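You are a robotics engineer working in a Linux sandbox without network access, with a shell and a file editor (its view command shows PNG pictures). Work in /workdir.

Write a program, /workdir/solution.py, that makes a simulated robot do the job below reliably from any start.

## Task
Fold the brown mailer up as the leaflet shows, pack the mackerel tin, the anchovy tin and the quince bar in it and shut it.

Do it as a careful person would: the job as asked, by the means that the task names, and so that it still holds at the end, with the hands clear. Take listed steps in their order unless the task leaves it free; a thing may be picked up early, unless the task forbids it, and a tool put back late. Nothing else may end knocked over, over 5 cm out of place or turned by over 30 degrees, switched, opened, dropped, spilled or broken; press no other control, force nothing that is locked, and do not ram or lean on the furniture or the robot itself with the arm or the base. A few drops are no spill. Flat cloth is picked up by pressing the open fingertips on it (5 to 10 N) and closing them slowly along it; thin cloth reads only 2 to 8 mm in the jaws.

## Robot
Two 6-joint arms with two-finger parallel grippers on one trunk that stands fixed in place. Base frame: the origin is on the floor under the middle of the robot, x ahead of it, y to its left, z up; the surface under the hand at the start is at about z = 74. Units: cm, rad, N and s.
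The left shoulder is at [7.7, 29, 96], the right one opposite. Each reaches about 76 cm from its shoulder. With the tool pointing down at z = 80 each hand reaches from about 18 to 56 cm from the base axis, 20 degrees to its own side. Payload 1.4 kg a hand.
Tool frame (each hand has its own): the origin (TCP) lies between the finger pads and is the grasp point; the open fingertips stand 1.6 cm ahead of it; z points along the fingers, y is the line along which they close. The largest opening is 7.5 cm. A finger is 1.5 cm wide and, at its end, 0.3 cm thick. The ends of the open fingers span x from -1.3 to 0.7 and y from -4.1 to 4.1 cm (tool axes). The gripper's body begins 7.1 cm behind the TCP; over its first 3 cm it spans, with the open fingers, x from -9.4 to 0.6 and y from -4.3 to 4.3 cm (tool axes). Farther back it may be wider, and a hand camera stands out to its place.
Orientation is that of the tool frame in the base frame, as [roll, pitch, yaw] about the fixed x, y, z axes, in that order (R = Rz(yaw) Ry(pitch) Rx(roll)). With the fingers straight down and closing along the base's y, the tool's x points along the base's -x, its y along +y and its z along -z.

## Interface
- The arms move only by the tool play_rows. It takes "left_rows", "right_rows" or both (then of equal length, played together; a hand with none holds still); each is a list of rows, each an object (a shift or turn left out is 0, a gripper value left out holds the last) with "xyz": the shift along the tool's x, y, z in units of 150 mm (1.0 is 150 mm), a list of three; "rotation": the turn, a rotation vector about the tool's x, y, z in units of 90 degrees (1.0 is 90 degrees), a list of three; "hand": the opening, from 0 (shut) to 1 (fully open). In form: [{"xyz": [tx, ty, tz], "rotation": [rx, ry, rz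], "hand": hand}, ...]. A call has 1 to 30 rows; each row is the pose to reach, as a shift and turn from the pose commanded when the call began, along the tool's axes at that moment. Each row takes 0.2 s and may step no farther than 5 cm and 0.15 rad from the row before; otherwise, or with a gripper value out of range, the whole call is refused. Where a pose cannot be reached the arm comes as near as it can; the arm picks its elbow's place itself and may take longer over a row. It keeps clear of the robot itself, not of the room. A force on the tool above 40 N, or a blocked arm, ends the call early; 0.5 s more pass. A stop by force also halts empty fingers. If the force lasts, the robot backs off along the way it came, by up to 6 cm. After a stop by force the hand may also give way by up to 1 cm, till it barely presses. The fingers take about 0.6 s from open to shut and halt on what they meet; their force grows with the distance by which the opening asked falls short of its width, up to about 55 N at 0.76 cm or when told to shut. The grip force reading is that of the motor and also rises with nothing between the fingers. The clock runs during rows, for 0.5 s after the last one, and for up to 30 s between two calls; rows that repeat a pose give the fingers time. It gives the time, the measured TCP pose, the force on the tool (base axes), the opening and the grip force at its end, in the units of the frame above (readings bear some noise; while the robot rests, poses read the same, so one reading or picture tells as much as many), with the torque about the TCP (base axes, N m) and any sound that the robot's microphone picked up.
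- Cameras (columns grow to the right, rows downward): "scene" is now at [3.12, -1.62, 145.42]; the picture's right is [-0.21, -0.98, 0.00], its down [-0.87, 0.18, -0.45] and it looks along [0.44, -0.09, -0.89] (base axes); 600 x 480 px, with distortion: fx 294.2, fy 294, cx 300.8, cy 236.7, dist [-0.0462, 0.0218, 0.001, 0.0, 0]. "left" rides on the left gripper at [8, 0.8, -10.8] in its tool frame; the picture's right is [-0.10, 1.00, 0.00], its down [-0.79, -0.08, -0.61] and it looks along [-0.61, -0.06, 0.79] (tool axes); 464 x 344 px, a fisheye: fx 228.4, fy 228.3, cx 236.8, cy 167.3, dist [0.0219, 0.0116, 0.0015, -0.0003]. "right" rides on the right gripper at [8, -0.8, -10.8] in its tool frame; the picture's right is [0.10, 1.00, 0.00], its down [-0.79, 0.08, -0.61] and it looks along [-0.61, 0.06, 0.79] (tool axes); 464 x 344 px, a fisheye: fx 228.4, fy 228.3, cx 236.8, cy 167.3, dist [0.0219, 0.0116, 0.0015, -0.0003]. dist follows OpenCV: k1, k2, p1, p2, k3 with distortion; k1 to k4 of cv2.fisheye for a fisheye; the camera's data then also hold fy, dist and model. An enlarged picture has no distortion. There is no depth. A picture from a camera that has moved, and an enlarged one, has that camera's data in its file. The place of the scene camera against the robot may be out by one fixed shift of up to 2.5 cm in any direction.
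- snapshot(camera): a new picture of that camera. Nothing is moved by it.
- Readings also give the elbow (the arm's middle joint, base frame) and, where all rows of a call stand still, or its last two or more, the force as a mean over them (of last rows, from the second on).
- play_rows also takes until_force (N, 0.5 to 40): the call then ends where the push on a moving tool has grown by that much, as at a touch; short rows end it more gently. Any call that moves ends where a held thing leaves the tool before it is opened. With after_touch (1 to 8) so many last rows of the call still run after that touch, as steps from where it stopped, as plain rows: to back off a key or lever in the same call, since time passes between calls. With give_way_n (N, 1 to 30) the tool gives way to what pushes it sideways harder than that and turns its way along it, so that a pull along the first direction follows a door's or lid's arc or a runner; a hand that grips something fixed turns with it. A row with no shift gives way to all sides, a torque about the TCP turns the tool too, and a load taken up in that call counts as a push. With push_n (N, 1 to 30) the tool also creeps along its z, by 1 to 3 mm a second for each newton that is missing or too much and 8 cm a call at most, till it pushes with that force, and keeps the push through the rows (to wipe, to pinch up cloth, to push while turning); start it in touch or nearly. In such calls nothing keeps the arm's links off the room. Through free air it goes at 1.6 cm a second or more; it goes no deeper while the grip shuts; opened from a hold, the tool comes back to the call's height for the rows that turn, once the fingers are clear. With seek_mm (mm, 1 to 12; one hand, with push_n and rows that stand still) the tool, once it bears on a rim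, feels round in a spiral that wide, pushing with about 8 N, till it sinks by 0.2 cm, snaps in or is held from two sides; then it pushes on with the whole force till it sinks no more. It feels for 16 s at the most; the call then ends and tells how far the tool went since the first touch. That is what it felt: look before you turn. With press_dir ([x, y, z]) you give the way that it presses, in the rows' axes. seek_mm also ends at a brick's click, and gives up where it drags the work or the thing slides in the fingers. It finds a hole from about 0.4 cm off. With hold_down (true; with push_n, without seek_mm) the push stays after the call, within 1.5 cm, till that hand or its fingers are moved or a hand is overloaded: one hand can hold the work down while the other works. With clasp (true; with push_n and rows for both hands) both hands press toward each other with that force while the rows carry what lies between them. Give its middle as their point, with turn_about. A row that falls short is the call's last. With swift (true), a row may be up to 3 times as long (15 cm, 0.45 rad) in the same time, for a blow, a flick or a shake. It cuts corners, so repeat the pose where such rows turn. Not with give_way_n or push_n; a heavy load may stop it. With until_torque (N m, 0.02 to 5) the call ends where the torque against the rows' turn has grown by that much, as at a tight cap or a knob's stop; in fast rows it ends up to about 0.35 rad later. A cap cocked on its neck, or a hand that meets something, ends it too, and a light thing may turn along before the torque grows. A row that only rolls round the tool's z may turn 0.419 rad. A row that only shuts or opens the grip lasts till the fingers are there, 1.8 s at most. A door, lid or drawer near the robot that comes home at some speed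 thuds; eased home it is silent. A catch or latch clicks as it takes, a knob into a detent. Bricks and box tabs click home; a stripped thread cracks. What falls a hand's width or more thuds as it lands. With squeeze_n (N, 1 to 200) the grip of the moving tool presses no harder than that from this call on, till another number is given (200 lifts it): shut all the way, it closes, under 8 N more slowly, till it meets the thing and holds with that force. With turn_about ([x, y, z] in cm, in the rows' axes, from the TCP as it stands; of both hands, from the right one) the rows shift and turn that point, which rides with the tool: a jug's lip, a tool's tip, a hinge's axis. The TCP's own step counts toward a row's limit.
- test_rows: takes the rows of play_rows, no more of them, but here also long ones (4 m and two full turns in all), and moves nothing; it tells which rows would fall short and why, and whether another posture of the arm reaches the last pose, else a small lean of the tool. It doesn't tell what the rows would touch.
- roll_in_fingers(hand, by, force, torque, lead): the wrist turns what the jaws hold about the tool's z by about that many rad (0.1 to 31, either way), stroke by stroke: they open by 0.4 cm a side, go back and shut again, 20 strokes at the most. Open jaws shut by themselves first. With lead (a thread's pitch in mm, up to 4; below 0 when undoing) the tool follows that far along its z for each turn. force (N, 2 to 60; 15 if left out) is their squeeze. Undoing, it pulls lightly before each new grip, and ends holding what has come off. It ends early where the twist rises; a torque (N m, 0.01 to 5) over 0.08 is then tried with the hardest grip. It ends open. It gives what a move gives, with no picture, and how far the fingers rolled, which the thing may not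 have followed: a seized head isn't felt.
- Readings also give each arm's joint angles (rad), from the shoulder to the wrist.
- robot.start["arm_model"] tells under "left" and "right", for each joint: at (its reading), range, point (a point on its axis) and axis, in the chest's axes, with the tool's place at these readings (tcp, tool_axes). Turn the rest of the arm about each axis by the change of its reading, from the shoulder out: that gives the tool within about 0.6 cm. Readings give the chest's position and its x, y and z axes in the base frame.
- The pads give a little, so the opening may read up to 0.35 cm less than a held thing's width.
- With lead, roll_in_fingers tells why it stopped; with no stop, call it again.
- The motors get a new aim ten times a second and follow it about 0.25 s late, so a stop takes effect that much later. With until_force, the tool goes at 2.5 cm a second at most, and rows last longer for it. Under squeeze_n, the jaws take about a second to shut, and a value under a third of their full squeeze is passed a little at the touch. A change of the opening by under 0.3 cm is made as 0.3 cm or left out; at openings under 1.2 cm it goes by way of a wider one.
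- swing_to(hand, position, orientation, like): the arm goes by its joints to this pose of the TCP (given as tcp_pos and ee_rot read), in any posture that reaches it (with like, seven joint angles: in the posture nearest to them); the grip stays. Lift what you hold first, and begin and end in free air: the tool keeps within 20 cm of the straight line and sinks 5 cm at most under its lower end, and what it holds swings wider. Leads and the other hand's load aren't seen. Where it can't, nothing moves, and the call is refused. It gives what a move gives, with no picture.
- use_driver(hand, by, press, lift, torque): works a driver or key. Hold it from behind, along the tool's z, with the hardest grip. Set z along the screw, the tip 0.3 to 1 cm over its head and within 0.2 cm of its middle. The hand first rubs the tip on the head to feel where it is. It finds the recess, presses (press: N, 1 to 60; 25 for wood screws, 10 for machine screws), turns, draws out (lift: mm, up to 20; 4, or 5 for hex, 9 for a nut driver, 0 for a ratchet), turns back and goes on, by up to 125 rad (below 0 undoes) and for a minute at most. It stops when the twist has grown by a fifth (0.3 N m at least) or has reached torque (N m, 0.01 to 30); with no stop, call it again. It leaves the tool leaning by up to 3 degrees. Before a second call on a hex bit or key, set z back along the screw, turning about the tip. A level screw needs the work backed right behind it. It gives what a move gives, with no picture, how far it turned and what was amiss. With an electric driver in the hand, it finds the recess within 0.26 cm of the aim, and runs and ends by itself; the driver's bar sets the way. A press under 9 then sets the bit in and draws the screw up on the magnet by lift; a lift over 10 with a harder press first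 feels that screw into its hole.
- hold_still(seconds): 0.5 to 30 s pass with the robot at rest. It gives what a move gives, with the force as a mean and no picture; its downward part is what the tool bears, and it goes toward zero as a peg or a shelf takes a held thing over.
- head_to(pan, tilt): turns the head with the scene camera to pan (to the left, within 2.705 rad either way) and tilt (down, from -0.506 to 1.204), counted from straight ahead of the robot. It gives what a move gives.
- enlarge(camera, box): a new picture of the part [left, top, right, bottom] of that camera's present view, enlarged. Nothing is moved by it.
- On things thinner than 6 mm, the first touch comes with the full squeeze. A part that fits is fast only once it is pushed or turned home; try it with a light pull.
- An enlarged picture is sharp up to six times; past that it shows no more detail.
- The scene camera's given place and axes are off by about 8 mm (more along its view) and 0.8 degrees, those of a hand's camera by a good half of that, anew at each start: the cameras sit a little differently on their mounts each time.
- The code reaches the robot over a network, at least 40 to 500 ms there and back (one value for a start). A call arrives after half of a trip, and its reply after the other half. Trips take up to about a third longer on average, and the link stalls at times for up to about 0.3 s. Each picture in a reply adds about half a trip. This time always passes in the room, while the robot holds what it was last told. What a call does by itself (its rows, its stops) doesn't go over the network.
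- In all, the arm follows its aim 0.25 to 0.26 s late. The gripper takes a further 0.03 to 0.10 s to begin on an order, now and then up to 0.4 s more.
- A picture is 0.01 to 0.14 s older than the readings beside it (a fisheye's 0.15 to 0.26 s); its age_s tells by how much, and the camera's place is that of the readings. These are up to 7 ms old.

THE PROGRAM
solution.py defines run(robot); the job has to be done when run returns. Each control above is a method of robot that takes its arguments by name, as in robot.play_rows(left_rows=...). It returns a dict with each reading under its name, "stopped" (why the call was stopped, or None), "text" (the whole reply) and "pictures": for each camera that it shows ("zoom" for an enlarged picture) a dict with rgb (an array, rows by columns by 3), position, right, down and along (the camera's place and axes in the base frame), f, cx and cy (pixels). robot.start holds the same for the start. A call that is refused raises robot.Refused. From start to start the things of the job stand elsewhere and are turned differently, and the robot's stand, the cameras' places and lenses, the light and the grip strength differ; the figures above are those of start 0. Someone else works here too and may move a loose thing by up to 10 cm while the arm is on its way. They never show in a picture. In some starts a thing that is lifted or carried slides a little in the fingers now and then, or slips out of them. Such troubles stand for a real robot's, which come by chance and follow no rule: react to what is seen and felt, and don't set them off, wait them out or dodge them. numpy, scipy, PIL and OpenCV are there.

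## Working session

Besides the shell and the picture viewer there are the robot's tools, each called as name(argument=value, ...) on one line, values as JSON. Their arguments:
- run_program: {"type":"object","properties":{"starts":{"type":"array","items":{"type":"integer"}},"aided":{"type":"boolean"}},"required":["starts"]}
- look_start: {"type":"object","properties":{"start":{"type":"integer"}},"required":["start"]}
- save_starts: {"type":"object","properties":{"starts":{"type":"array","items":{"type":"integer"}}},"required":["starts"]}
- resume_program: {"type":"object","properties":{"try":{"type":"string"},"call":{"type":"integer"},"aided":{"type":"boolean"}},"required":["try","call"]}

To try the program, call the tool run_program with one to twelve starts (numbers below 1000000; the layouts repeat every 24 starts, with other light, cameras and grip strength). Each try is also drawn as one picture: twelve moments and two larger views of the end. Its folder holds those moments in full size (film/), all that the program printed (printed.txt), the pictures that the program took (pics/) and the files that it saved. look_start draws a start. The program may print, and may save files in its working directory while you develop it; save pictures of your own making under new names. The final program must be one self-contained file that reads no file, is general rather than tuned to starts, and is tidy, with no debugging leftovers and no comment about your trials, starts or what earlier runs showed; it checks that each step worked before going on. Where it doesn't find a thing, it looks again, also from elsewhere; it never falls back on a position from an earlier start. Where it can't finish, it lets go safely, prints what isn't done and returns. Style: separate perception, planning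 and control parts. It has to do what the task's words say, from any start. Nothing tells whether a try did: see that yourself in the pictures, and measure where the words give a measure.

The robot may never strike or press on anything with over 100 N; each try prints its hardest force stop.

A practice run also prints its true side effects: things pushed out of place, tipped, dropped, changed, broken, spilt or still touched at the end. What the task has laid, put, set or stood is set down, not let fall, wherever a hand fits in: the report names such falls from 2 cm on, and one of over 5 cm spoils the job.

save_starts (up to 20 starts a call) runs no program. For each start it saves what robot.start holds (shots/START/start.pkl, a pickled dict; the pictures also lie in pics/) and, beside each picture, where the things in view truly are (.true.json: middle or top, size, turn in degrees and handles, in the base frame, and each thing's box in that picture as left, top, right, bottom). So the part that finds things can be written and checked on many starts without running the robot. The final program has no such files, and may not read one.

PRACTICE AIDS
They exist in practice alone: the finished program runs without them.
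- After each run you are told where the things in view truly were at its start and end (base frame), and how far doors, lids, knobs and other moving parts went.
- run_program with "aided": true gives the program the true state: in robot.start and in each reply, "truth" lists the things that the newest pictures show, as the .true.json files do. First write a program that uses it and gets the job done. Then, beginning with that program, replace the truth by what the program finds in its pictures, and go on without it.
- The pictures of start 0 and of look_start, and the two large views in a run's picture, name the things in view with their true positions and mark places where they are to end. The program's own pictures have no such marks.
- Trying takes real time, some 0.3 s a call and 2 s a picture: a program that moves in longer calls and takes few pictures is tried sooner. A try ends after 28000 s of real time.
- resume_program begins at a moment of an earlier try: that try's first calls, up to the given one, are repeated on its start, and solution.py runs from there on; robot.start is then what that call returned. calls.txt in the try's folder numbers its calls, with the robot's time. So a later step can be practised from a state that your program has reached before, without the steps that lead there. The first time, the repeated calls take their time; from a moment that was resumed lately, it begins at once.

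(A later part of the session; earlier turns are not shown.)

```bash
cd /workdir && sed -n 1,380p src/3_plan.py
```

```text
# ======================================================================================
# Planning
# ======================================================================================

@dataclass(frozen=True)
class Aim:
    """A point of the tool is to be at a place and push there with a force. No opening keeps the last one."""
    point: np.ndarray
    rotation: np.ndarray
    force: tuple = (0, 0, 0)
    opening: float = None
    tool_point: tuple = tuple(FINGERTIP)

    @property
    def position(self):
        return self.point - self.rotation @ self.tool_point

    def but(self, **changes):
        return replace(self, **{'opening': None, **changes})

    def slack(self, opening=None):
        return self.but(force=(0, 0, 0), opening=opening)

    def shifted(self, by, opening=None):
        return replace(self.slack(opening), point=self.point + by)

    def drawn_back(self, distance, opening=None):
        return self.shifted(-distance * self.rotation[:, 2], opening)

    def toward(self, goal, part):
        start = self.position + self.rotation @ goal.tool_point
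        return replace(goal, point=start + part * (goal.point - start),
                       rotation=self.rotation @ turned(*part * turn_vector(self.rotation.T @ goal.rotation)),
                       force=np.add(np.multiply(1 - part, self.force), np.multiply(part, goal.force)),
                       opening=self.opening if goal.opening is None else goal.opening)


@dataclass
class Move:
    """Aims for one hand or both, passed in step with each other."""
    paths: dict
    step: float = 2.0      # cm a row
    turn: float = 8.0      # degrees a row
    wait: int = 0          # rows at rest at the end
    squeeze: float = None  # limit of the grip's force from here on
    insist: float = 0.0    # the first hand's last push may grow to this force while the hand lags
    firm: bool = False     # a stop by force only ends the move
    holds: tuple = None    # what must be in the fingers afterwards: name, least and most width


FULL_SQUEEZE = 200
PAD = 0.1  # from a fingertip's pad to its middle
FLAT_POSE = np.array([41.0, 12.0, 180.0])     # the front wall lies before the left hand
PRESSING_POSE = np.array([38.5, 20.0, 173.0])  # the left wrist can press that wall right over
LID_POSE = np.array([38.0, 7.0, 180.0])       # the right hand reaches under the lid
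HALFWAY_POSE = np.array([39.0, 3.0, -120.0])  # the left hand hands over to the right one
WORK_POSE = np.array([39.0, 0.0, -90.0])      # the front wall faces the robot
SHUTTING_POSE = np.array([42.5, 0.0, -80.0])  # the right wrist can follow the lid down


class Frame:
    """The mailer's frame. For its left side it is mirrored, so that one plan serves both sides:
    the hand `near` works at +x and the hand `far` comes from -x."""

    def __init__(self, pose, side='right'):
        self.near, self.far = side, OTHER[side]
        self.origin = np.array([pose[0], pose[1], TABLE])
        self.axes = turned(z=pose[2]) @ np.diag([-SIDE[side], 1, 1])
        self.tool_mirror = np.diag([1, -SIDE[side], 1])

    def point(self, x, y, z=0.0):
        return self.origin + self.axes @ (x, y, z)

    def local(self, point):
        return self.axes.T @ (point - self.origin)

    def aim(self, point, rotation, force=(0, 0, 0), opening=None, tool_point=FINGERTIP):
        return Aim(self.point(*point), self.axes @ rotation @ self.tool_mirror, self.axes @ force, opening,
                   self.tool_mirror @ tool_point)


def finger(offset):
    """The tool point at the tip of a finger that stands this far along the tool's y."""
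    return FINGERTIP + (0, offset, 0)


def feasible(hand, aim, margin=0.1):
    joints = inverse_kinematics(hand, aim.position, aim.rotation)
    return joint_margin(joints) > margin and joints[2] > 0.65 and body_gap(*arm_spheres(hand, joints)) > 1.3


def rest_aim(hand):
    return Aim(np.array([27.0, 42.0 * SIDE[hand], 94.0]), leaning(0, 0, 180))


def plan_rest(*hands):
    yield Move({hand: [rest_aim(hand)] for hand in hands or SIDE}, step=4.5)


def plan_press(hand, aim, above):
    """Sets the shut fingers down and lets the force of the aim grow."""
    yield Move({hand: [aim.shifted(above * UP, 0), aim.shifted(1.7 * UP)]}, step=4)
    yield Move({hand: [aim.but(force=-4 * UP), aim]}, step=0.8)


def plan_lift_off(hand, aim, distance=6):
    yield Move({hand: [aim.slack(), aim.shifted(UP), aim.shifted(UP).drawn_back(distance)]})


def plan_let_go(hand, aim, opening=3.3, distance=9):
    yield Move({hand: [aim.slack()] + [aim.slack(opening)] * 3 + [aim.drawn_back(distance)]}, squeeze=FULL_SQUEEZE)


def calibration_aims(hand, mailer, count=13):
    """Postures in free air, as unlike each other as can be, from which the hand's camera shows the blank."""
    target, options = Frame(mailer.pose).point(*PIVOT), []
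    for x, y, z, tilt, toward, camera in itertools.product(
            (35, 45), (2, 16), (83, 89), (15, 35, 55), (80, 130, 180), range(0, 360, 45)):
        aim = Aim(np.array([x, y * SIDE[hand], z]), leaning(tilt, toward * SIDE[hand], camera))
        sight = aim.rotation.T @ (target - aim.position) - (8, 0, -10.8)
        if unit(sight) @ (-0.7, 0, 0.71) > 0.7 and feasible(hand, aim, 0.15):
            joints = inverse_kinematics(hand, aim.position, aim.rotation)
            centres, radii = arm_spheres(hand, joints)
            if (centres[:, 2] - radii).min() > TABLE + 6 and (centres[:, 0] + radii).max() < 57:
                options.append((unit(sight) @ (-0.45, 0, 0.89), joints * (1, 1, 1, 1, 2, 0.7), aim))
    chosen = [max(options, key=lambda option: option[0])]
    while len(chosen) < count:
        chosen.append(max(options, key=lambda option: option[0] ** 3 * min(np.linalg.norm(option[1] - other[1])
                                                                           for other in chosen)))
    return [aim for _, _, aim in sorted(chosen, key=lambda option: option[1][5])]


# ---- Moving the goods. A place is x, y and yaw; a grip is x, y, the camera's side and the lean toward it.

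PACKING_LEAN = 25
LEANS = (PACKING_LEAN, 12, 0, 38, -12)
GRASP_HEIGHT = 0.35


def on_table(place, height=0.0):
    return np.array([place[0], place[1], TABLE + height])


def hand_for(place):
    return 'left' if place[1] > 0 else 'right'


def reach_to(place):
    return math.dist(place[:2], shoulder(hand_for(place))[:2])


def homeward(hand, place):
    return heading_of(shoulder(hand) - on_table(place))


def grasp_aim(grip, lift=0.0):
    return Aim(on_table(grip, GRASP_HEIGHT + lift), leaning(grip[3], grip[2], grip[2]))


def width_of(good):
    return good.name, good.width - 0.5, good.width + 0.3


def grip_on(hand, place, leans=LEANS):
    """A grip across a good at this place; None if the hand cannot take it there."""
    headings = sorted((place[2], place[2] + 180), key=lambda heading: abs(wrap(heading - homeward(hand, place))))
    for heading, lean in itertools.product(headings, leans):
        grip = np.array([*place[:2], heading, lean])
        if all(feasible(hand, grasp_aim(grip, lift).drawn_back(back)) for lift, back in ((0, 0), (4, 0), (0, 5), (0, 10))):
            return grip
    return None


def out_of_the_way(place):
    """Whether a good lies outside the room that the blank and the hands sweep."""
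    pivot = Frame(FLAT_POSE).point(*PIVOT)
    nearest = pivot[0], np.clip(place[1], pivot[1] - 10, pivot[1])
    return math.dist(place[:2], nearest) > BLANK_RADIUS + 7 and abs(place[1]) > 27


def clearance(place, mailer, others):
    """How far a good's middle would be from the mailer and from the rim of other goods."""
    card = np.linalg.norm(cut_edges(mailer)[0][:, :2] - place[:2], axis=1).min()
    middle = math.dist(place[:2], mailer.pose[:2]) - 10
    return min([card, middle] + [math.dist(place[:2], other[:2]) - 5 for other in others])


def parking_place(place, mailer, others, lean=None):
    """A free place out of the way, within easy reach, for a good that is gripped with a lean or else slid."""
    hand, sliding = hand_for(place), lean is None

    def merit(spot):
        way = np.linspace(place[:2], spot[:2], 9)[2 if sliding else 8:]
        room = [min(clearance(point, mailer, others), 7.5) for point in way]
        aside = not sliding and out_of_the_way(spot * (1, 0.94, 1))
        return 10 * room[-1] + 6 * min(room) - math.dist(place[:2], spot[:2]) + 25 * aside

    def within_reach(spot):
        if sliding:
            short = spot[:2] - 2.5 * level(spot[2])[:2]
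            return all(grip_on(hand, (*short, place[2] + turn)) is not None for turn in (-10, 10))
        return grip_on(hand, spot, [lean]) is not None and grip_on(hand, spot, [PACKING_LEAN]) is not None

    spots = [np.array([x, y * SIDE[hand], homeward(hand, (x, y * SIDE[hand]))])
             for x in range(39, 64 if sliding else 52, 3) for y in range(12 if sliding else 39, 52, 3)]
    for spot in sorted(spots, key=merit, reverse=True):
        if math.dist(spot[:2], place[:2]) > 3 * sliding and within_reach(spot):
            return spot
    raise Mishap('there is no room to put a good aside')


def sliding_aim(hand, good, place):
    """Shut fingers on a good's top, the camera to one side so that the hand can lean far back."""
    toward = homeward(hand, place)
    rotation = leaning(np.interp(reach_to(place), (36, 54, 64, 72, 76), (0, 25, 42, 58, 68)), toward, toward - 90 * SIDE[hand])
    return Aim(on_table(place, good.height), rotation, -min(good.squeeze - 0.5, 7) * UP)


def plan_slide(hand, good, place, goal):
    """Draws a good toward a goal with a fingertip on the far rim of its top. The fingertip creeps, and
    at the near rim it would tip the good over, so the stroke is short."""
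    way = unit(on_table(goal) - on_table(place))
    to_rim = 1 / max(np.abs(cos_sin(heading_of(way) - place[2])) / (good.length / 2 - 0.4, good.width / 2 - 0.4))
    behind = max(part * to_rim for part in (0, 0.4, 0.7, 1) if not part or reach_to(on_table(place) - part * to_rim * way) < 73)
    stroke = min(math.dist(place[:2], goal[:2]) + 1, 1.5 * (behind + to_rim - 0.6) + 1)
    aims = [sliding_aim(hand, good, on_table(place) + (part * stroke - behind) * way) for part in (0, 0.5, 1)]
    yield from plan_press(hand, aims[0], 4)
    yield Move({hand: [aim.but(force=aim.force + 2.5 * way) for aim in aims[1:]]}, step=0.8)
    yield Move({hand: [aims[-1].slack(), aims[-1].shifted(7 * UP)]})


def plan_approach(hand, grip):
    yield Move({hand: [grasp_aim(grip).drawn_back(10, FULL_OPENING)]}, step=4.5)


def plan_grasp(hand, good, grip):
    aim = grasp_aim(grip)
    yield Move({hand: [aim.shifted(3.5 * UP, FULL_OPENING)] * 2 + [aim.but(force=-2 * UP)]}, step=1)
    yield Move({hand: [aim.but(opening=good.width + 1.2)]}, squeeze=good.squeeze)
    yield Move({hand: [aim.but(opening=0)]}, wait=18, holds=width_of(good))


def plan_carry(hand, good, grip, goal, others):
    """Carries a good low over the table, turning it the way that the wrist can go."""
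    way = np.linspace(grip[:2], goal[:2], 8)
    rolls = np.linspace(*(wrap(end[2] - homeward(hand, end)) for end in (grip, goal)), 8)
    lift = 4 if any(np.linalg.norm(way - other[:2], axis=1).min() < 12 for other in others) else 2
    yield Move({hand: [grasp_aim(grip, lift)]}, step=1, holds=width_of(good))
    yield Move({hand: [grasp_aim((*at, homeward(hand, at) + roll, grip[3]), lift) for at, roll in zip(way, rolls)]},
               step=2.5, holds=width_of(good))


def plan_set_down(hand, good, aim):
    yield Move({hand: [aim.shifted(UP), aim.but(force=-3 * UP)]}, step=1)
    yield Move({hand: [aim.slack(good.width + 0.9)] * 4 + [aim.shifted(3 * UP)]}, squeeze=FULL_SQUEEZE)
    yield Move({hand: [aim.shifted(7 * UP).drawn_back(3)]})


def beside_box(hand, pose):
    """The grip with which a good waits before it is lifted over the side wall."""
    return np.array([*Frame(pose, hand).point(17.5, -0.5)[:2], pose[2] - 90, PACKING_LEAN])


def plan_into_box(hand, good, pose, spot):
    """Lifts a good over the side wall and sets it down with the grip at `spot` of the box."""
    def at(short, lift):
        return grasp_aim((*Frame(pose).point(spot[0], spot[1] - short)[:2], pose[2] - 90, PACKING_LEAN), lift)

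    yield Move({hand: [grasp_aim(beside_box(hand, pose), 8), at(0.9, 8)]}, step=3, holds=width_of(good))
    yield Move({hand: [at(0.5, 5)]}, step=1)
    yield from plan_set_down(hand, good, at(0, spot[2]))


# ---- Sliding the flat blank

FINGER_SPOTS = [(0, -9), (0, 9.5), (0, 19), (0, 28)] + [(m * x, y) for m in (1, -1) for x, y in (
    (7, -9.5), (12.5, -9.3), (12.5, 9.3), (7.5, 3.5), (7.5, -3.5), (13.5, 3.5), (13.5, -3.5), (20.5, 3), (20.5, -3),
    (7, 9.5), (6.5, 16), (6.5, 22), (5, 28))]


def reaching(hand, point):
    """The hand leaning toward its shoulder, the more the farther off the point is."""
    far = math.dist(shoulder(hand)[:2], point[:2])
    return leaning(min(np.interp(far, (40, 54, 64), (12, 35, 45)), 3 * (point[0] - 31)), *2 * [homeward(hand, point)])


def poses_between(pose, goal, part, count):
    """Poses for part of the way to a goal, turning about the pivot."""
    start, end = (np.append(Frame(p).point(*PIVOT)[:2], pose[2] + wrap(p[2] - pose[2])) for p in (pose, goal))
    return [np.append(Frame(p).point(*-PIVOT)[:2], p[2]) for p in np.linspace(start, start + part * (end - start), count)]


def sliding_tracks(pose, goal):
    """Tracks for two fingertips, far apart on the blank, that take it as far as they can toward a goal."""
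    if np.linalg.norm(Frame(pose).point(*PIVOT) - Frame(goal).point(*PIVOT)) > 9:
        goal = np.append(Frame(goal).point(*PIVOT)[:2] - (turned(z=pose[2]) @ PIVOT)[:2], pose[2])
    turn, options = abs(wrap(goal[2] - pose[2])), []
    for part in np.array([1, 0.75, 0.5, 0.3]) * min(1.25, 75 / max(turn, 1)):
        frames = [Frame(p) for p in poses_between(pose, goal, part, 2 + int(turn * part / 12))]
        tracks = [np.array([frame.point(*spot, CARD) for frame in frames]) for spot in FINGER_SPOTS]
        left, right = ([track for track in tracks if 30 < track[:, 0].min() and track[:, 0].max() < 54
                        and (track[:, 1] * SIDE[hand]).min() > -6
                        and all(feasible(hand, Aim(p, reaching(hand, p))) for p in track[[0, -1]])] for hand in SIDE)
        options += [(part * min(np.linalg.norm(a[0] - b[0]), 34) ** 1.5, {'left': a, 'right': b})
                    for a, b in itertools.product(left, right) if (a[:, 1] - b[:, 1]).min() > 15]
    if not options:
        raise Mishap('the blank lies out of reach')
    return max(options, key=lambda option: option[0])[1]


def plan_slide_blank(pose, goal, press):
    paths = {}
    for hand, track in sliding_tracks(pose, goal).items():
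        ways = np.gradient(track, axis=0)
        ways /= np.maximum(np.linalg.norm(ways, axis=1, keepdims=True), 0.3)
        paths[hand] = [Aim(point, reaching(hand, point), press * (0.55 * way - UP)) for point, way in zip(track, ways)]
    yield Move({hand: [path[0].shifted(6 * UP, 0), path[0].shifted(1.5 * UP)] for hand, path in paths.items()}, step=4)
    yield Move({hand: [path[0].but(force=-press * UP)] for hand, path in paths.items()}, step=0.8)
    yield Move(paths)
    yield Move({hand: [path[-1].slack(), path[-1].shifted(5 * UP)] for hand, path in paths.items()})


# ---- The front and back walls. Card springs back by almost half, so each crease is bent far past its angle.

FRONT_WALL = ('front wall', 0.1, 1.2)


def plan_lift_front_edge(pose, attempt):
    """The right hand holds the back wall down while a left fingertip pushes against the blank's front
    edge and takes it up by friction. The back crease gives, and the edge stays clear of the table."""
    frame, x, radius = Frame(pose), (4, 5, -2.5)[attempt % 3], 19.06

    def at_edge(out, z, force=(0, 0), angle=0):
        rotation = turned(x=angle / 4) @ turned(z=12) @ turned(y=8) @ leaning(10, -90, 0)
        return frame.aim((x, 6.4 - out, z), rotation, (0, *force), FULL_OPENING, finger(FULL_OPENING / 2 + PAD))

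    def on_arc(angle, push=8.0, lift=1.5, gap=0.0):
        c, s = cos_sin(angle)
        return at_edge((radius + gap) * c, (radius + gap) * s, (push * c + lift * s, lift * c - push * s), angle)

    def holding(brace=0):
        return frame.aim((x, 9.5, CARD), leaning(25, 90, 0), (0, -brace, -22))

    yield from plan_press('right', holding(), 7)
    yield Move({'left': [at_edge(radius + 2.5, 6), at_edge(radius + 1.4, 1.2)]}, step=4)
    yield Move({'left': [at_edge(radius + 1.4, 0, (0, -4))]}, step=1)
    yield Move({'left': [at_edge(radius, 0, (9, -3))], 'right': [holding(4)]}, step=0.7)
    yield Move({'left': [on_arc(angle) for angle in (0, 1, 2.5, *np.linspace(5, 54, 8))]}, step=3)
    yield Move({'left': [on_arc(54, 0, 0), on_arc(54, 0, 0, 2.5)], 'right': [holding()]}, step=1.5)


def front_wall_aim(pose, angle, radius=3.0, press=0.0, opening=None):
    """The left hand's hold on the front wall, pushing with the middle of its pads."""
    c, s = cos_sin(angle)
    return Frame(pose).aim((2.5, -6.4 - (radius + 2) * c, CARD / 2 + (radius + 2) * s), leaning(90 - angle, -90, 0),
                           (0, 0, -press), opening, FINGERTIP - 2 * UP)


def plan_take_front_edge(pose, holder):
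    """Pinches the raised front edge and bends the wall upright."""
    def under(out, z, opening=FULL_OPENING):
        return Frame(pose).aim((2.5, -6.4 - out, z), leaning(45, -90, 0), (0, 0, 0), opening, finger(opening / 2 + PAD))

    yield Move({'left': [under(11, 9), under(8, 1.2), under(5.5, 1.2), under(3.2, 3)]}, step=3)
    yield Move({'left': [under(2.8, 3.2, opening) for opening in (6, 4.5, 3, 1.5, 0)]}, wait=4, squeeze=FULL_SQUEEZE,
               holds=FRONT_WALL)
    yield from plan_lift_off('right', holder)
    yield from plan_rest('right')
    yield Move({'left': [front_wall_aim(pose, angle, 3.5, press) for angle, press in (
        (45, 0), (60, 0), (75, 0), (90, 0), (100, 3), (80, 0), (58, 0))]}, holds=FRONT_WALL)


def plan_fold_front_wall(pose):
    """Grips the wall deeper and presses it over until its ears bend back."""
    def at(angle, press=2.0):
        drawn = ramp(angle, 70, 130) * np.append(PRESSING_POSE[:2] - pose[:2], wrap(PRESSING_POSE[2] - pose[2]))
        return front_wall_aim(pose + drawn, angle, press=press)

    yield Move({'left': [front_wall_aim(pose, 56, radius, 0, opening) for radius, opening in (
        (3.8, 1.9), (3.8, 1.9), (2.8, 1.9), (2.8, 0))]}, wait=3, holds=FRONT_WALL)
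```

```bash
cd /workdir && sed -n 381,700p src/3_plan.py
```

```text
    yield Move({'left': [at(angle) for angle in (70, 85, 100, 115, 130, 138)]})
    yield Move({'left': [at(145, 12), at(150, 18), at(154, 23)]}, step=0.7, wait=3)
    yield Move({'left': [at(140), at(120, 0), at(100, 0), at(85)]}, holds=FRONT_WALL)


def front_grip(frame, angle, radius=3.2, press=0.0, opening=None, tilt=26):
    """The far hand's hold on the standing front wall, leaning away from the other hand."""
    c, s = cos_sin(angle)
    return frame.aim((-3.3, -6.4 - radius * c, CARD / 2 + radius * s), turned(x=90 - angle) @ leaning(tilt, 180, 180),
                     (0, 0, -press), opening)


def plan_grip_front(hand, frame, angle, upright=90, press=0, tilt=26, radius=3.2, opening=3.8):
    yield Move({hand: [front_grip(frame, angle, height, 0, opening, tilt) for height in (12, 8, radius)]}, step=3)
    yield Move({hand: [front_grip(frame, angle, radius, 0, 0, tilt)]}, wait=4, squeeze=FULL_SQUEEZE, holds=FRONT_WALL)
    yield Move({hand: [front_grip(frame, upright, radius, press, 0, tilt)]}, step=1.5)


def plan_slide_box(hand, aim, pose, goal):
    """Slides the mailer by the wall that a hand holds."""
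    frame = Frame(pose)
    point, rotation = frame.local(aim.point), frame.axes.T @ aim.rotation
    poses = np.linspace(pose, (*goal[:2], pose[2] + wrap(goal[2] - pose[2])), 7)
    aims = [Frame(p).aim(point + 0.2 * UP, rotation, tool_point=aim.tool_point) for p in poses]
    yield Move({hand: aims + [aims[-1].but(force=-3 * UP)]}, turn=6, holds=FRONT_WALL)


def back_wall_aim(frame, angle, radius, push=0.0, press=0.0):
    """The right hand's shut fingers on the outside of the back wall, or of the lid beyond it."""
    c, s = cos_sin(angle)
    return frame.aim((1.5, 6.4 + radius * c + 0.4 * s, CARD / 2 + radius * s - 0.2 * c),
                     leaning(np.interp(angle, (90, 150), (45, 8)), 90, 0), (0, -push * s, push * c - press), 0)


def plan_reach_under_lid(pose):
    frame = Frame(pose)
    under = [frame.aim((1.5, y, z), leaning(45, 90, 0), opening=0) for y, z in ((34.4, 7), (33.4, 1), (29.4, 1))]
    yield Move({'right': under + [back_wall_aim(frame, 14, 21)]}, step=3)


def base_finger(frame, y=-2.1, z=CARD, press=0, tilt=35):
    """The left hand's shut fingers on the base, leaning out of the way of the back wall."""
    return frame.aim((1.5, y, z), leaning(tilt, -90, 0), (0, 0, -press))


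def plan_hold_base(pose, tilt):
    yield from plan_press('left', base_finger(Frame(pose), press=9, tilt=tilt), 8.6)
    yield Move({'left': [base_finger(Frame(pose), press=press) for press in (9, 18)]}, step=3)


def plan_fold_back_wall(pose, angle, attempt, holder):
    frame = Frame(pose)

    def at(*args):
        return back_wall_aim(frame, *args)

    if angle < 40:
        yield Move({'right': [at(a, 21, 0.5) for a in range(25, 80, 10)] + [at(80, 15, 1)]}, step=3)
    else:
        yield Move({'right': [at(angle - 25, 16), at(angle - 15, 11)]}, step=4)
    yield Move({'right': [at(85, 9, 2), at(90, 5.2, 3), at(105, 5.2, 4), at(120, 5.2, 4), at(135, 5.2, 5), at(138, 5.2, 5, 5)]})
    yield Move({'left': [holder.slack()] + [base_finger(frame, y, z) for y, z in ((-3, 1.5), (-6.5, 7.5), (-21, 8))]}, step=3)
    yield Move({'right': [at(145, 5.2, 4, 10), at(155, 5.2, 4, 12), at(165, 5.2, 4, 19 + 3 * attempt)]},
               step=0.6, wait=3, firm=True)
    yield Move({'right': [at(150, 5.2, 3), at(135, 5.2, 2), at(120, 5.2, 1), at(100, 5.2), at(80, 5.2), at(35, 14)]}, step=1.5)


# ---- The ears and the side walls

END = {'front': -1, 'back': 1}


def base_hold(frame):
    return frame.aim((-4.5, -1.5, CARD), turned(x=20) @ leaning(15, 180, -100), (0, 0, -15))


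def plan_fold_ear(frame, end, wall):
    """Shut fingers push an ear round until it lies against its wall, which stands at the angle `wall`."""
    sign = END[end]
    postures = {'back': ((35, 35, 27, 27), (0, -15, -65, -90), (260, 240, 215, 205)),
                'front': ((15, 18, 20, 14), (0, -20, -45, 0), (195, 210, 215, 190))}[end]

    def at(angle, push=0.0, z=2.6, radius=4.2):
        c, s = cos_sin(angle)
        hinge = np.array([10, sign * (6.4 + 2.6 * cos_sin(wall)[0]), z])
        outside = np.array([s, sign * c, 0])
        rotation = leaning(*(np.interp(angle, (0, 45, 110, 170), values) for values in postures))
        return frame.aim(hinge + radius * np.array([c, -sign * s, 0]) + 0.5 * outside, rotation, -push * outside, 0)

    yield Move({frame.near: [at(0, z=12, radius=9), at(-55).drawn_back(7), at(-55)]}, step=3)
    yield Move({frame.near: [at(angle, 1.5) for angle in np.linspace(-25, 175, 11)]})
    yield Move({frame.near: [at(angle) for angle in (150, 125, 100, 75)] + [at(60, z=8, radius=7)]}, step=2.5)


def plan_right_wall(frame, end, wall):
    """The fingers' slanted edges stroke an ear down by its top, which sets the ear's wall upright."""
    def at(angle, press=0.0, pull=0.0, above=0.0):
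        c, s = cos_sin(angle)
        y = 6.4 + 5.9 * c - 3.3 * s
        opening = min(FULL_OPENING, y + 0.3)
        return frame.aim((10.6, END[end] * (y - opening / 2 - 0.2), 5.9 * s + 3.3 * c + above), leaning(45, 0, 180),
                         (0, -END[end] * pull, -press), opening, (-2.7, 0, -0.55))

    yield Move({frame.near: [at(wall, above=4), at(wall, above=1.5)]}, step=3, wait=1)
    yield Move({frame.near: [at(wall, 4)]}, step=0.6)
    yield Move({frame.near: [at(angle, 5, 1) for angle in np.linspace(wall, 95, 7)[1:]]})
    yield Move({frame.near: [at(85, above=0.5), at(80, above=4)]}, step=1.5)


def side_aim(frame, x, z, tilt, force=(0, 0), opening=0.0, pad=0.0, back=22.0, y=-1.0):
    """At a side wall, leaning outward by `tilt` and away from the lid by `back`. The place is that of
    the outer fingertip if `pad` is -1, of the inner one if it is 1."""
    return frame.aim((x, y, z), turned(y=tilt) @ leaning(back, -90, -90), (force[0], 0, force[1]), opening,
                     finger(pad * opening / 2))


def raising_aim(frame, angle):
    """Under the unbent side. At first its edge rests on the fingers' flank; later their tip bears on it."""
    (c, s), (flank_c, flank_s) = cos_sin(angle), cos_sin(max(angle, 44))
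    depth, tilt, back = (np.interp(angle, (45, 80), ends) for ends in ((2.7, 3.3), (58, 45), (5, 22)))
    return side_aim(frame, 10.33 + 13.2 * c - depth * flank_c + 0.35 * flank_s,
                    0.15 + 13.2 * s - depth * flank_s - 0.35 * flank_c, tilt, (-1.5 * s, 1.5 * c), back=back)


def plan_lift_side(frame):
    """The far hand tilts the box by its front wall; the near one slips under the flat side and bends it
    up so far that its edge stays clear of the table."""
    grip, corner = front_grip(frame, 88), frame.point(-23, 6.4)
    tilt = frame.axes @ turned(x=-7) @ turned(y=-7) @ frame.axes.T
    tilted = grip.but(point=corner + tilt @ (grip.point - corner), rotation=tilt @ grip.rotation, force=2 * UP)
    yield Move({frame.near: [side_aim(frame, 28, 11, 40, back=5)]}, step=4)
    yield Move({frame.far: [grip, tilted]}, step=1, holds=FRONT_WALL)
    yield Move({frame.near: [side_aim(frame, x, 1.1, 58, back=5, y=-2.5) for x in (27, 20.3)]}, step=3)
    yield Move({frame.far: [grip, front_grip(frame, 90, press=12)]}, step=1, holds=FRONT_WALL)
    yield Move({frame.near: [raising_aim(frame, angle) for angle in (15, 28, 40, 18)]
                + [side_aim(frame, 27, 3, 55, back=5), side_aim(frame, 27, 12, 40, back=5)]})


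def plan_turn_side_over(frame):
    """Raises the outer wall and bends the inner one over the ears."""
    def braced(force):
        return front_grip(frame, 90).but(force=frame.axes @ (force, 0, -15))

    def over(angle, push):
        c, s = cos_sin(angle)
        radius = np.interp(angle, (45, 90), (3.1, 5.4))
        return side_aim(frame, 10.33 - radius * s + 0.35 * c, 6.45 + radius * c + 0.2 * s, 45 - angle / 6,
                        (-push * c - s, -push * s), np.interp(angle, (20, 60, 90), (0, 6, 6.6)), 1)

    yield Move({frame.near: [side_aim(frame, x, z, tilt, back=5) for x, z, tilt in ((28, 11, 40), (27, 1, 58), (21, 1, 58))],
                frame.far: [braced(0)]}, step=3)
    yield Move({frame.near: [raising_aim(frame, angle) for angle in range(15, 91, 15)]})
    yield Move({frame.near: [over(0, 4), over(15, 7), over(30, 6)], frame.far: [braced(5)]}, step=1)
    yield Move({frame.near: [over(angle, 7 - angle / 30) for angle in (45, 60, 75, 90)], frame.far: [braced(0)]}, step=1)


def plan_regain_side(frame, outer):
    """For a side that has sprung back half rolled: the outer finger pushes the outer wall upright again."""
    def at(angle, push=0.0):
        c, s = cos_sin(angle)
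        return side_aim(frame, 10.48 + 4.8 * c, max(4.8 * s, 0.5), np.interp(angle, (60, 90), (56, 42)),
                        (-push * s, push * c), FULL_OPENING, -1, np.interp(angle, (45, 80), (5, 22)))

    start = at(outer - 20)
    yield Move({frame.near: [start.drawn_back(9).shifted(5 * UP, FULL_OPENING), start.shifted(frame.axes @ (5, 0, 1)), start],
                frame.far: [front_grip(frame, 90, press=15)]}, step=3)
    yield Move({frame.near: [at(angle, 3.5) for angle in np.linspace(outer, 90, 5)]}, step=1, insist=7)


def plan_roll_side_down(frame):
    """Rolls the inner wall down between the two fingers."""
    def down(angle):
        c, s = cos_sin(angle)
        tilt = np.interp(angle, (0, 70), (30, 0))
        opening = (4.9 * c + 0.85 + 0.1 * s) / cos_sin(tilt)[0]
        return side_aim(frame, 10.48, 6.4 - 4.9 * s - opening * cos_sin(tilt)[1], tilt,
                        (-2, -np.interp(angle, (0, 55, 75), (4, 2.5, 7))), opening, -1)

    yield Move({frame.near: [down(angle) for angle in (0, 15, 30, 42, 52, 60)]}, step=0.5, turn=3)
    yield Move({frame.near: [down(angle) for angle in (66, 70, 74, 78, 82, 86)]}, wait=1)


def plan_lock_side(frame, squeeze):
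    """Squeezes the double wall low down until its tabs are over the slots, and rubs them down into these."""
    def shut(z, press):
        return side_aim(frame, 10, z, 0, (-1, -press))

    def loose(z, lift=0):
        return side_aim(frame, 10.48, z, 0, (-1.5, lift), 1.6, -1)

    yield Move({frame.near: [shut(1.8, 0)]}, wait=6, squeeze=squeeze, holds=('double wall', 0.65, 2.5))
    yield Move({frame.near: [shut(1.3, 16), shut(1, 26)]}, step=0.7, wait=2, firm=True)
    yield Move({frame.near: [shut(1.3, 0), loose(1.3), loose(1.3), loose(2.2, 3)]}, step=0.7)


def plan_leave_side(frame):
    """Opens wide, for a side that has not locked springs out against the fingers."""
    aim = side_aim(frame, 10.5, 2.5, 0, opening=FULL_OPENING)
    yield Move({frame.near: [aim] * 4 + [aim.drawn_back(10)]}, squeeze=FULL_SQUEEZE)


def plan_press_ridge(frame):
    """The fingers' slanted edges press a rolled side's top down."""
    aim = frame.aim((10, 0, 6.7), leaning(45, 0, 180), (0, 0, -25), 0, (-2.2, 0, -0.05))
    yield Move({frame.near: [aim.shifted(5 * UP, 0), aim.shifted(1.5 * UP)]}, step=4)
    yield Move({frame.near: [aim]}, step=0.7, wait=2, firm=True)
    yield from plan_lift_off(frame.near, aim)


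# ---- The lid

PINCHING_LID = leaning(60, 0, 182)
LID_AND_WING = ('lid with its wing', 0.38, 1.6)


def wing_aim(frame, angle, push=0.0, radius=3.7, z=11.3, opening=None):
    """The front finger on the outside of a wing; the other finger passes behind the lid."""
    c, s = cos_sin(angle)
    outside = np.array([s, c, 0])
    if opening is None:
        opening = np.interp(angle, (0, 60, 100, 150), (0, 6, 6, 4))
    rotation = turned(z=np.interp(angle, (40, 120), (-20, 0))) @ leaning(60, 0, np.interp(angle, (60, 140), (205, 182)))
    return frame.aim(np.array([9.2 + radius * c, 6.4 - radius * s, z]) + 0.3 * outside, rotation, -push * outside,
                     opening, finger(-opening / 2))


def plan_hold_packed_box(frame):
    """The far hand holds the front wall by its top, above the goods."""
    yield from plan_grip_front(frame.far, frame, 90, press=15, radius=4.2, opening=2.4)


def plan_fold_wing(frame):
    """Pushes a wing round and squeezes it flat against the lid."""
    def at(*args, **kwargs):
        return wing_aim(frame, *args, **kwargs)

    yield Move({frame.near: [at(0, radius=11, z=15), at(-25, radius=9, z=13), at(-35, radius=4.7)]}, step=3)
    yield Move({frame.near: [at(angle, 4.5) for angle in (-5, 10, 25, 40)]}, step=1, insist=11)
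    yield Move({frame.near: [at(angle, 3.5) for angle in (60, 80, 100, 115, 130, 145)]}, step=1, insist=7)
    yield Move({frame.near: [at(160, radius=3.3, opening=1.9), at(180, radius=2.5, opening=0)]}, wait=15, squeeze=30,
               holds=LID_AND_WING)


def plan_leave_wing(frame):
    yield Move({frame.near: [wing_aim(frame, angle, radius=radius, opening=opening) for angle, radius, opening in (
        (160, 3, 2.3), (140, 3.7, 4.5), (120, 4, 6.8), (85, 5, 6.8), (45, 9, 6.8))]}, step=0.8, squeeze=FULL_SQUEEZE)


def plan_take_lid(frame):
    """Moves the right hand's hold on the lid and its flattened wing farther from the hinge."""
    yield Move({'right': [wing_aim(frame, angle, radius=radius, z=z, opening=opening) for angle, radius, z, opening in (
        (160, 3, 11.3, 2.3), (135, 3.8, 11.3, 4.5), (135, 3.8, 15.3, 4.5), (160, 3.5, 14.8, 1.9), (180, 3.3, 14.6, 0))]},
               step=1, wait=4, squeeze=FULL_SQUEEZE, holds=LID_AND_WING)


def lid_hold(frame, angle, press=8.0, brace=0.0, opening=None, x=6.2, through=0.0):
    """The right hand's hold on the lid. It presses `through` the place that far from the hinge."""
    c, s = cos_sin(angle)
    return frame.aim((x, 6.4 - through * s, 6.45 + through * c), turned(x=angle) @ PINCHING_LID, (0, -brace, -press),
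                     opening, FINGERTIP - (7.9 - through) * PINCHING_LID.T @ UP)


def flap_aim(frame, lid, flap, push=0.0, radius=3.6, gap=0.0, x=-1.5):
    """The left hand's shut fingers on the outside of the tuck flap."""
    (c, s), (flap_c, flap_s) = cos_sin(lid), cos_sin(lid + flap)
    outside = np.array([0, flap_c, flap_s])
    point = np.array([x, 6.4 - 12.44 * s - radius * flap_s, 6.45 + 12.44 * c + radius * flap_c]) + (0.45 + gap) * outside
    return frame.aim(point, turned(x=0.4 * (lid + flap - 90)) @ leaning(50, 180, 180), -push * outside, 0)


def lid_top_aim(frame, hand, along, lid, press=0.0):
    c, s = cos_sin(lid)
    x, toward, camera = (-3, 180, 250) if hand == 'left' else (5, 0, -70)
    return frame.aim((x, 6.4 - along * s, 6.7 + along * c), leaning(35, toward, camera), (0, 0, -press), 0)


def plan_lower_lid(frame, holder):
    """Bends the lid down until the finger under it rests on the side wall."""
    yield Move({'right': [lid_hold(frame, 0)]})
    yield from plan_let_go('left', holder, 2, 6)
    yield Move({'left': [flap_aim(frame, 60, 0, gap=3, x=-20)]}, step=3)
    yield Move({'right': [lid_hold(frame, angle, 7) for angle in range(10, 71, 10)] + [lid_hold(frame, 77, 8, through=6)]},
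               holds=LID_AND_WING)


def plan_crease_flap(frame, lid):
    """Bends the flap down in front of the box, and raises the lid until the flap's edge clears the wall."""
    yield Move({'left': [flap_aim(frame, lid, 0, radius=4.2, gap=3)]}, step=3)
    yield Move({'left': [flap_aim(frame, lid, flap, 6, 4.2) for flap in (0, 15, 30)]}, step=1, insist=14)
    yield Move({'left': [flap_aim(frame, lid, flap, 5, 4.2) for flap in (45, 62)]}, step=1, insist=11)
    yield Move({'left': [flap_aim(frame, lid, 40, radius=4.2), flap_aim(frame, lid, 10, radius=4.2, gap=1)]})
    yield Move({'right': [lid_hold(frame, angle, 5) for angle in (65, 50)],
                'left': [flap_aim(frame, angle, 10, radius=4.2, gap=1.5) for angle in (65, 50)]}, holds=LID_AND_WING)


def plan_tuck_flap(frame, lid):
    """Folds the flap past the square and keeps it so while the lid comes down, until its edge is inside."""
    flaps, lids = (35, 55, 70, 85, 100, 115), (56, 62, 68, 74)
    yield Move({'left': [flap_aim(frame, lid + 2, flap, flap / 25, 4) for flap in flaps],
                'right': [lid_hold(frame, 50, 7, flap / 25) for flap in flaps]}, step=1, insist=9)
    yield Move({'left': [flap_aim(frame, angle, 115, 4.5, 3.3) for angle in lids],
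                'right': [lid_hold(frame, angle, 8, 5) for angle in lids]}, step=1)


def plan_press_lid_home(frame):
    """The left hand holds the box down by its hinge while the right one slips out and presses the lid shut."""
    holding, front = lid_top_aim(frame, 'left', 1.8, 75, 10), lid_top_aim(frame, 'right', 10, 75)
    yield Move({'left': [flap_aim(frame, 73, 100, radius=3), flap_aim(frame, 73, 98, radius=3, gap=2),
                         flap_aim(frame, 65, 50, radius=3, gap=2), lid_top_aim(frame, 'left', 10, 75).shifted(3 * UP)],
                'right': [lid_hold(frame, 74, 5)]})
    yield from plan_press('left', holding, 2.5)
    yield Move({'right': [lid_hold(frame, 72, 0)] + [lid_hold(frame, 72, 0, opening=1.5)] * 2 + [lid_hold(frame, 72, 0, x=15)],
                'left': [holding.but(force=frame.axes @ (-3, 0, -10))]}, squeeze=FULL_SQUEEZE)
    yield Move({'right': [front.shifted(frame.axes @ (10, 0, 4), 0), front.shifted(3 * UP)]}, step=3)
    yield Move({'right': [lid_top_aim(frame, 'right', 10, lid, press) for lid, press in ((75, 2), (83, 5), (91, 12))],
                'left': [lid_top_aim(frame, 'left', 1.8, 90, 4)]}, step=1, wait=2)
    yield from plan_lift_off('left', lid_top_aim(frame, 'left', 1.8, 90))
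    yield from plan_lift_off('right', lid_top_aim(frame, 'right', 10, 90))
```

```bash
cd /workdir && cat src/4_arms.py
```

```text
# ======================================================================================
# Control
# ======================================================================================

class Arms:
    """Plays moves. The joints are springs, so a force is had by commanding past the aim."""

    ROW_SHIFT, ROW_TURN, ROWS_A_CALL = 4.8, 8.3, 30

    def __init__(self, robot):
        self.robot = robot
        self.readings = robot.start
        self.errors = {hand: ArmErrors(hand) for hand in SIDE}
        self.commanded = {hand: self.read_pose(hand) for hand in SIDE}
        self.aims = {hand: self.present_aim(hand) for hand in SIDE}
        self.relaxed = set()
        self.clicks = 0

    def call(self, name, **arguments):
        try:
            reply = getattr(self.robot, name)(**arguments)
        except self.robot.Refused as refusal:
            raise Mishap(f'{name} was refused: {refusal}') from refusal
        if 'left_tcp_pos' in reply:
            self.readings = reply
        self.clicks += str(reply.get('heard')).count('click')
        return reply

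    def read_pose(self, hand):
        return (np.array(self.readings[f'{hand}_tcp_pos'], float),
                Rotation.from_euler('xyz', self.readings[f'{hand}_ee_rot']).as_matrix())

    def joints(self, hand):
        joints = inverse_kinematics(hand, *self.read_pose(hand))
        return np.delete(self.readings[f'{hand}_joint angles'], 2) if joints is None else joints

    def opening(self, hand):
        return self.readings[f'{hand}_grip_width']

    def present_aim(self, hand):
        position, rotation = self.errors[hand].true_pose(self.joints(hand))
        return Aim(position + rotation @ FINGERTIP, rotation)

    def lag(self, hand):
        """How far a hand has stayed behind its aim, in the direction in which it pushes."""
        aim, present = self.aims[hand], self.present_aim(hand)
        return (aim.point - present.position - present.rotation @ aim.tool_point) @ unit(aim.force)

    def joints_for(self, hand, aim):
        """The joint angles to command for an aim."""
        errors = self.errors[hand]
        joints = errors.joints_for(aim.position, aim.rotation)
        if joint_margin(joints) < -0.2:
            raise Mishap(f'the {hand} hand cannot reach {np.round(aim.point, 1)}')
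        axes, points, _, _ = joint_chain(hand, joints + errors.offsets)
        give = np.cross(axes, aim.point - errors.shift - points) @ aim.force / JOINT_STIFFNESS
        for share in (1, 0.8, 0.6, 0.4, 0.2):
            command = np.clip(joints + share * give, JOINT_LOW + 0.01, JOINT_HIGH - 0.01)
            if not give.any() or body_gap(*arm_spheres(hand, command)) > 1:
                break
        return command

    def command_for(self, hand, aim):
        return forward_kinematics(hand, self.joints_for(hand, aim))

    @staticmethod
    def rows_needed(starts, ends, shift, turn):
        return max([1] + [math.ceil(max(np.linalg.norm(end[0] - starts[hand][0]) / shift,
                                        np.linalg.norm(turn_vector(starts[hand][1].T @ end[1])) / turn))
                          for hand, end in ends.items()])

    def swing(self, hand, aim):
        joints = self.joints_for(hand, aim)
        position, rotation = forward_kinematics(hand, joints)
        reply = self.call('swing_to', hand=hand, position=position.tolist(), like=np.insert(joints, 2, 0).tolist(),
                          orientation=Rotation.from_matrix(rotation).as_euler('xyz').tolist())
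        self.commanded[hand], self.aims[hand] = (position, rotation), aim
        self.check(reply)

    def note_stop(self):
        """After a stop, both hands are commanded to where they are, so that they press no more."""
        self.commanded = {hand: self.read_pose(hand) for hand in SIDE}
        self.relaxed = {hand for hand in SIDE if np.any(self.aims[hand].force)}

    def check(self, reply):
        if reply['stopped'] or 'out of reach' in reply['text']:
            self.note_stop()
            raise Mishap(reply['stopped'] or 'a hand fell short of its aim')

    def rows_of(self, move):
        """A move cut into rows, each an aim for every hand that takes part."""
        rows, last = [], {hand: self.aims[hand].but() for hand in move.paths}
        for index in range(max(map(len, move.paths.values()))):
            goals = {hand: path[min(index, len(path) - 1)] for hand, path in move.paths.items()}
            count = self.rows_needed(*({hand: self.command_for(hand, aims[hand]) for hand in goals} for aims in (last, goals)),
                                     move.step, move.turn)
            rows += [{hand: last[hand].toward(goal, row / count) for hand, goal in goals.items()}
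                     for row in range(1, count + 1)]
            last = rows[-1]
        return rows + rows[-1:] * move.wait

    def as_row(self, hand, position, rotation, opening):
        origin, axes = self.commanded[hand]
        row = {'xyz': (axes.T @ (position - origin) / 15).tolist(), 'rotation': (turn_vector(axes.T @ rotation) / 90).tolist()}
        return row if opening is None else {**row, 'hand': min(float(opening) / FULL_OPENING, 1.0)}

    def play_some(self, rows, move):
        """Plays as many of a move's rows as one call takes, and gives the rest."""
        rows = [{**{hand: self.aims[hand].but() for hand in self.relaxed}, **row} for row in rows]
        hands, poses, used = list(rows[0]), [self.commanded], [0]
        while used[-1] < len(rows) and len(poses) <= self.ROWS_A_CALL:
            goals = {hand: self.command_for(hand, aim) for hand, aim in rows[used[-1]].items()}
            count = self.rows_needed(poses[-1], goals, self.ROW_SHIFT, self.ROW_TURN)
            steps = {hand: Aim(*poses[-1][hand][:2]).toward(Aim(*goal), 1 / count) for hand, goal in goals.items()}
            poses.append({hand: (step.point, step.rotation, rows[used[-1]][hand].opening) for hand, step in steps.items()})
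            used.append(used[-1] + (count == 1))
        arguments = {f'{hand}_rows': [self.as_row(hand, *pose[hand]) for pose in poses[1:]] for hand in hands}
        if move.squeeze:
            arguments['squeeze_n'] = move.squeeze
        reply = self.call('play_rows', **arguments)
        stop, self.relaxed = reply['stopped'] or '', set()
        if 'left the tool' in stop:
            # Card that gives way at the fingers stops a call, too. What has to be held is checked afterwards.
            self.note_stop()
            stopped_in = next((int(word) for word in stop.split() if word.isdigit()), 1)
            return rows[used[min(stopped_in, len(used) - 1) - 1]:]
        for hand in hands:
            self.commanded[hand], self.aims[hand] = poses[-1][hand][:2], rows[max(used[-1] - 1, 0)][hand]
        if stop and move.firm:
            self.aims.update({hand: self.aims[hand].slack() for hand in move.paths})
            self.note_stop()
            return []
        self.check(reply)
        return rows[used[-1]:]

    def play(self, move):
        if self.relaxed - set(move.paths) and move.squeeze:
            self.play(Move({hand: [self.aims[hand].but()] for hand in self.relaxed}))
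        rows = self.play_some(self.rows_of(move), move)
        for _ in range(len(rows) + 5):
            rows = rows and self.play_some(rows, replace(move, squeeze=None))
        if rows:
            raise Mishap('a move keeps being stopped')
        hand = next(iter(move.paths))
        while np.linalg.norm(self.aims[hand].force) < move.insist and self.lag(hand) > 0.7:
            aim = self.aims[hand]
            self.play(Move({hand: [aim.but(force=aim.force + 1.5 * unit(aim.force))]}, step=0.7))
        if move.holds and not self.holds(hand, move.holds):
            raise Mishap(f'the {hand} fingers stand {self.opening(hand)} cm apart, which does not fit the {move.holds[0]}')

    def holds(self, hand, thing):
        _, least, most = thing
        return least <= self.opening(hand) <= most

    def run(self, *plans):
        for move in itertools.chain(*plans):
            self.play(move)

    def withdraw(self):
        """Lets go, backs off along the fingers and takes both hands to rest. A hold on the box is given up last."""
        self.aims, self.relaxed = {hand: self.present_aim(hand) for hand in SIDE}, set()
        for hand in sorted(SIDE, key=lambda hand: (0.1 < self.opening(hand) < 0.75, -self.aims[hand].point[2])):
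            here = self.aims[hand]
            if math.dist(here.point, rest_aim(hand).point) > 3:
                opening = np.interp(self.opening(hand), (0.08, 0.1, 0.75, 0.8), (0, 2.2, 2.7, 6.8))
                clear = here.shifted(0.5 * UP).drawn_back(10)
                for move in (Move({hand: [here.but(opening=opening)]}, wait=4, squeeze=FULL_SQUEEZE), Move({hand: [clear]}),
                             Move({hand: [clear.shifted((2, 10 * SIDE[hand], 4))]}, step=3)):
                    try:
                        self.play(move)
                    except Mishap as mishap:
                        print(f'While backing off: {mishap}')
            self.swing(hand, rest_aim(hand))


class Eyes:
    """Takes pictures, corrects the cameras' places, and looks again where it does not find a thing."""

    HEAD_TILT = 1.05

    def __init__(self, arms):
        self.arms = arms
        self.correction = np.zeros(6)
        self.wide = None

    def picture(self, name, **arguments):
        pictures = self.arms.call(name, **arguments)['pictures']
        return View(pictures['zoom' if name == 'enlarge' else arguments['camera']])

    def turn_head(self, pan=0.0):
        self.arms.call('head_to', pan=pan, tilt=self.HEAD_TILT)
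        self.wide = self.picture('snapshot', camera='scene')

    def hide_arm(self, view, hand):
        errors = self.arms.errors[hand]
        centres, radii = arm_spheres(hand, self.arms.joints(hand) + errors.offsets, self.arms.opening(hand))
        view.cover(centres + errors.shift, radii)

    def scene_view(self, points=None, margin=0):
        """The whole picture of the head's camera, or enlarged the part within `margin` pixels of some points."""
        if points is None:
            view = self.picture('snapshot', camera='scene')
        else:
            pixels = self.wide.pixels(np.atleast_2d(points))
            reach = min(np.ptp(pixels, axis=0).max() / 2 + margin, 200)
            middle = np.clip((pixels.min(0) + pixels.max(0)) / 2, reach, self.wide.size - reach)
            view = self.picture('enlarge', camera='scene', box=[int(edge) for edge in (*(middle - reach), *(middle + reach))])
        view.place = nudged(view.place, self.correction)
        for hand in SIDE:
            self.hide_arm(view, hand)
        return view

    def hand_view(self, hand):
        """A picture of a hand's camera, and where that camera is read to sit on the tool."""
        view = self.picture('snapshot', camera=hand)
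        mount = mount_of(view, *self.arms.read_pose(hand))
        view.place = hand_camera_place(self.arms.errors[hand], self.arms.joints(hand), mount)
        return view, mount

    def search(self, name, locate):
        """What `locate` finds in the head's view, else in the hands' views, else with the head turned."""
        found = locate(self.scene_view())
        for hand in SIDE:
            if found is None:
                found = locate(self.hand_view(hand)[0])
        for hand in SIDE:
            if found is None:
                self.arms.swing(hand, rest_aim(hand).shifted((0, -24 * SIDE[hand], 8)))
                self.turn_head(0.6 * SIDE[hand])
                found = locate(self.scene_view())
                self.arms.swing(hand, rest_aim(hand))
                self.turn_head()
        if found is None:
            raise Mishap(f'the {name} is nowhere to be seen')
        return found

    def find_blank(self):
        return self.search('flat mailer', locate_blank)

    def find_good(self, good):
        place = self.search(good.name, lambda view: locate_good(view, good))
        closer = self.good_near(good, place)
        return place if closer is None else closer

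    def good_near(self, good, place, hand=None, floor=0.0):
        view = self.hand_view(hand)[0] if hand else self.scene_view(on_table(place), 80)
        return locate_good(view, good, place, floor)

    def mailer_view(self, expected, unsure):
        """An enlarged picture that holds the mailer, however the unsure creases stand."""
        points = np.vstack([cut_edges(shape)[0] for shape in (expected, expected.but(dict.fromkeys(unsure, 0)))])
        return self.scene_view(points, 20)

    def follow_mailer(self, expected, unsure):
        return fit_mailer(self.mailer_view(expected, unsure), expected, unsure)

    def calibrate(self):
        """Measures the errors of both arms and of the head's camera on the flat blank, and gives the blank."""
        self.correction = np.zeros(6)
        blank = self.find_blank()
        middle, sightings = Frame(blank.pose).point(*PIVOT), {hand: [] for hand in SIDE}
        before = self.scene_view(middle, 125)
        place, share = camera_over_blank(before, blank, before.place)
        for hand in SIDE:
            self.arms.errors[hand] = ArmErrors(hand)
            for aim in calibration_aims(hand, blank):
                self.arms.swing(hand, aim)
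                view, mount = self.hand_view(hand)
                seen, fitting = camera_over_blank(view, blank, swivel_onto_blank(view, blank))
                if fitting > 0.3:
                    sightings[hand].append(Sighting(view, self.arms.joints(hand), mount, seen))
            self.arms.swing(hand, rest_aim(hand))
        later, later_share = camera_over_blank(self.scene_view(middle, 125), blank, place)
        rim = rim_of(blank)[0]
        if min(share, later_share) < 0.45 or abs(before.pixels(rim, later) - before.pixels(rim, place)).max() > 2.5:
            raise Mishap('the blank has not lain still in plain view')
        if min(map(len, sightings.values())) < 4:
            raise Mishap("a hand's camera has not shown the blank well")
        self.arms.errors, pose = fit_arm_errors(sightings, blank.pose)
        self.correction = place_change(before.place, carried_along(place, blank.pose, pose))
        return Mailer(zip(('x', 'y', 'yaw'), pose))
```

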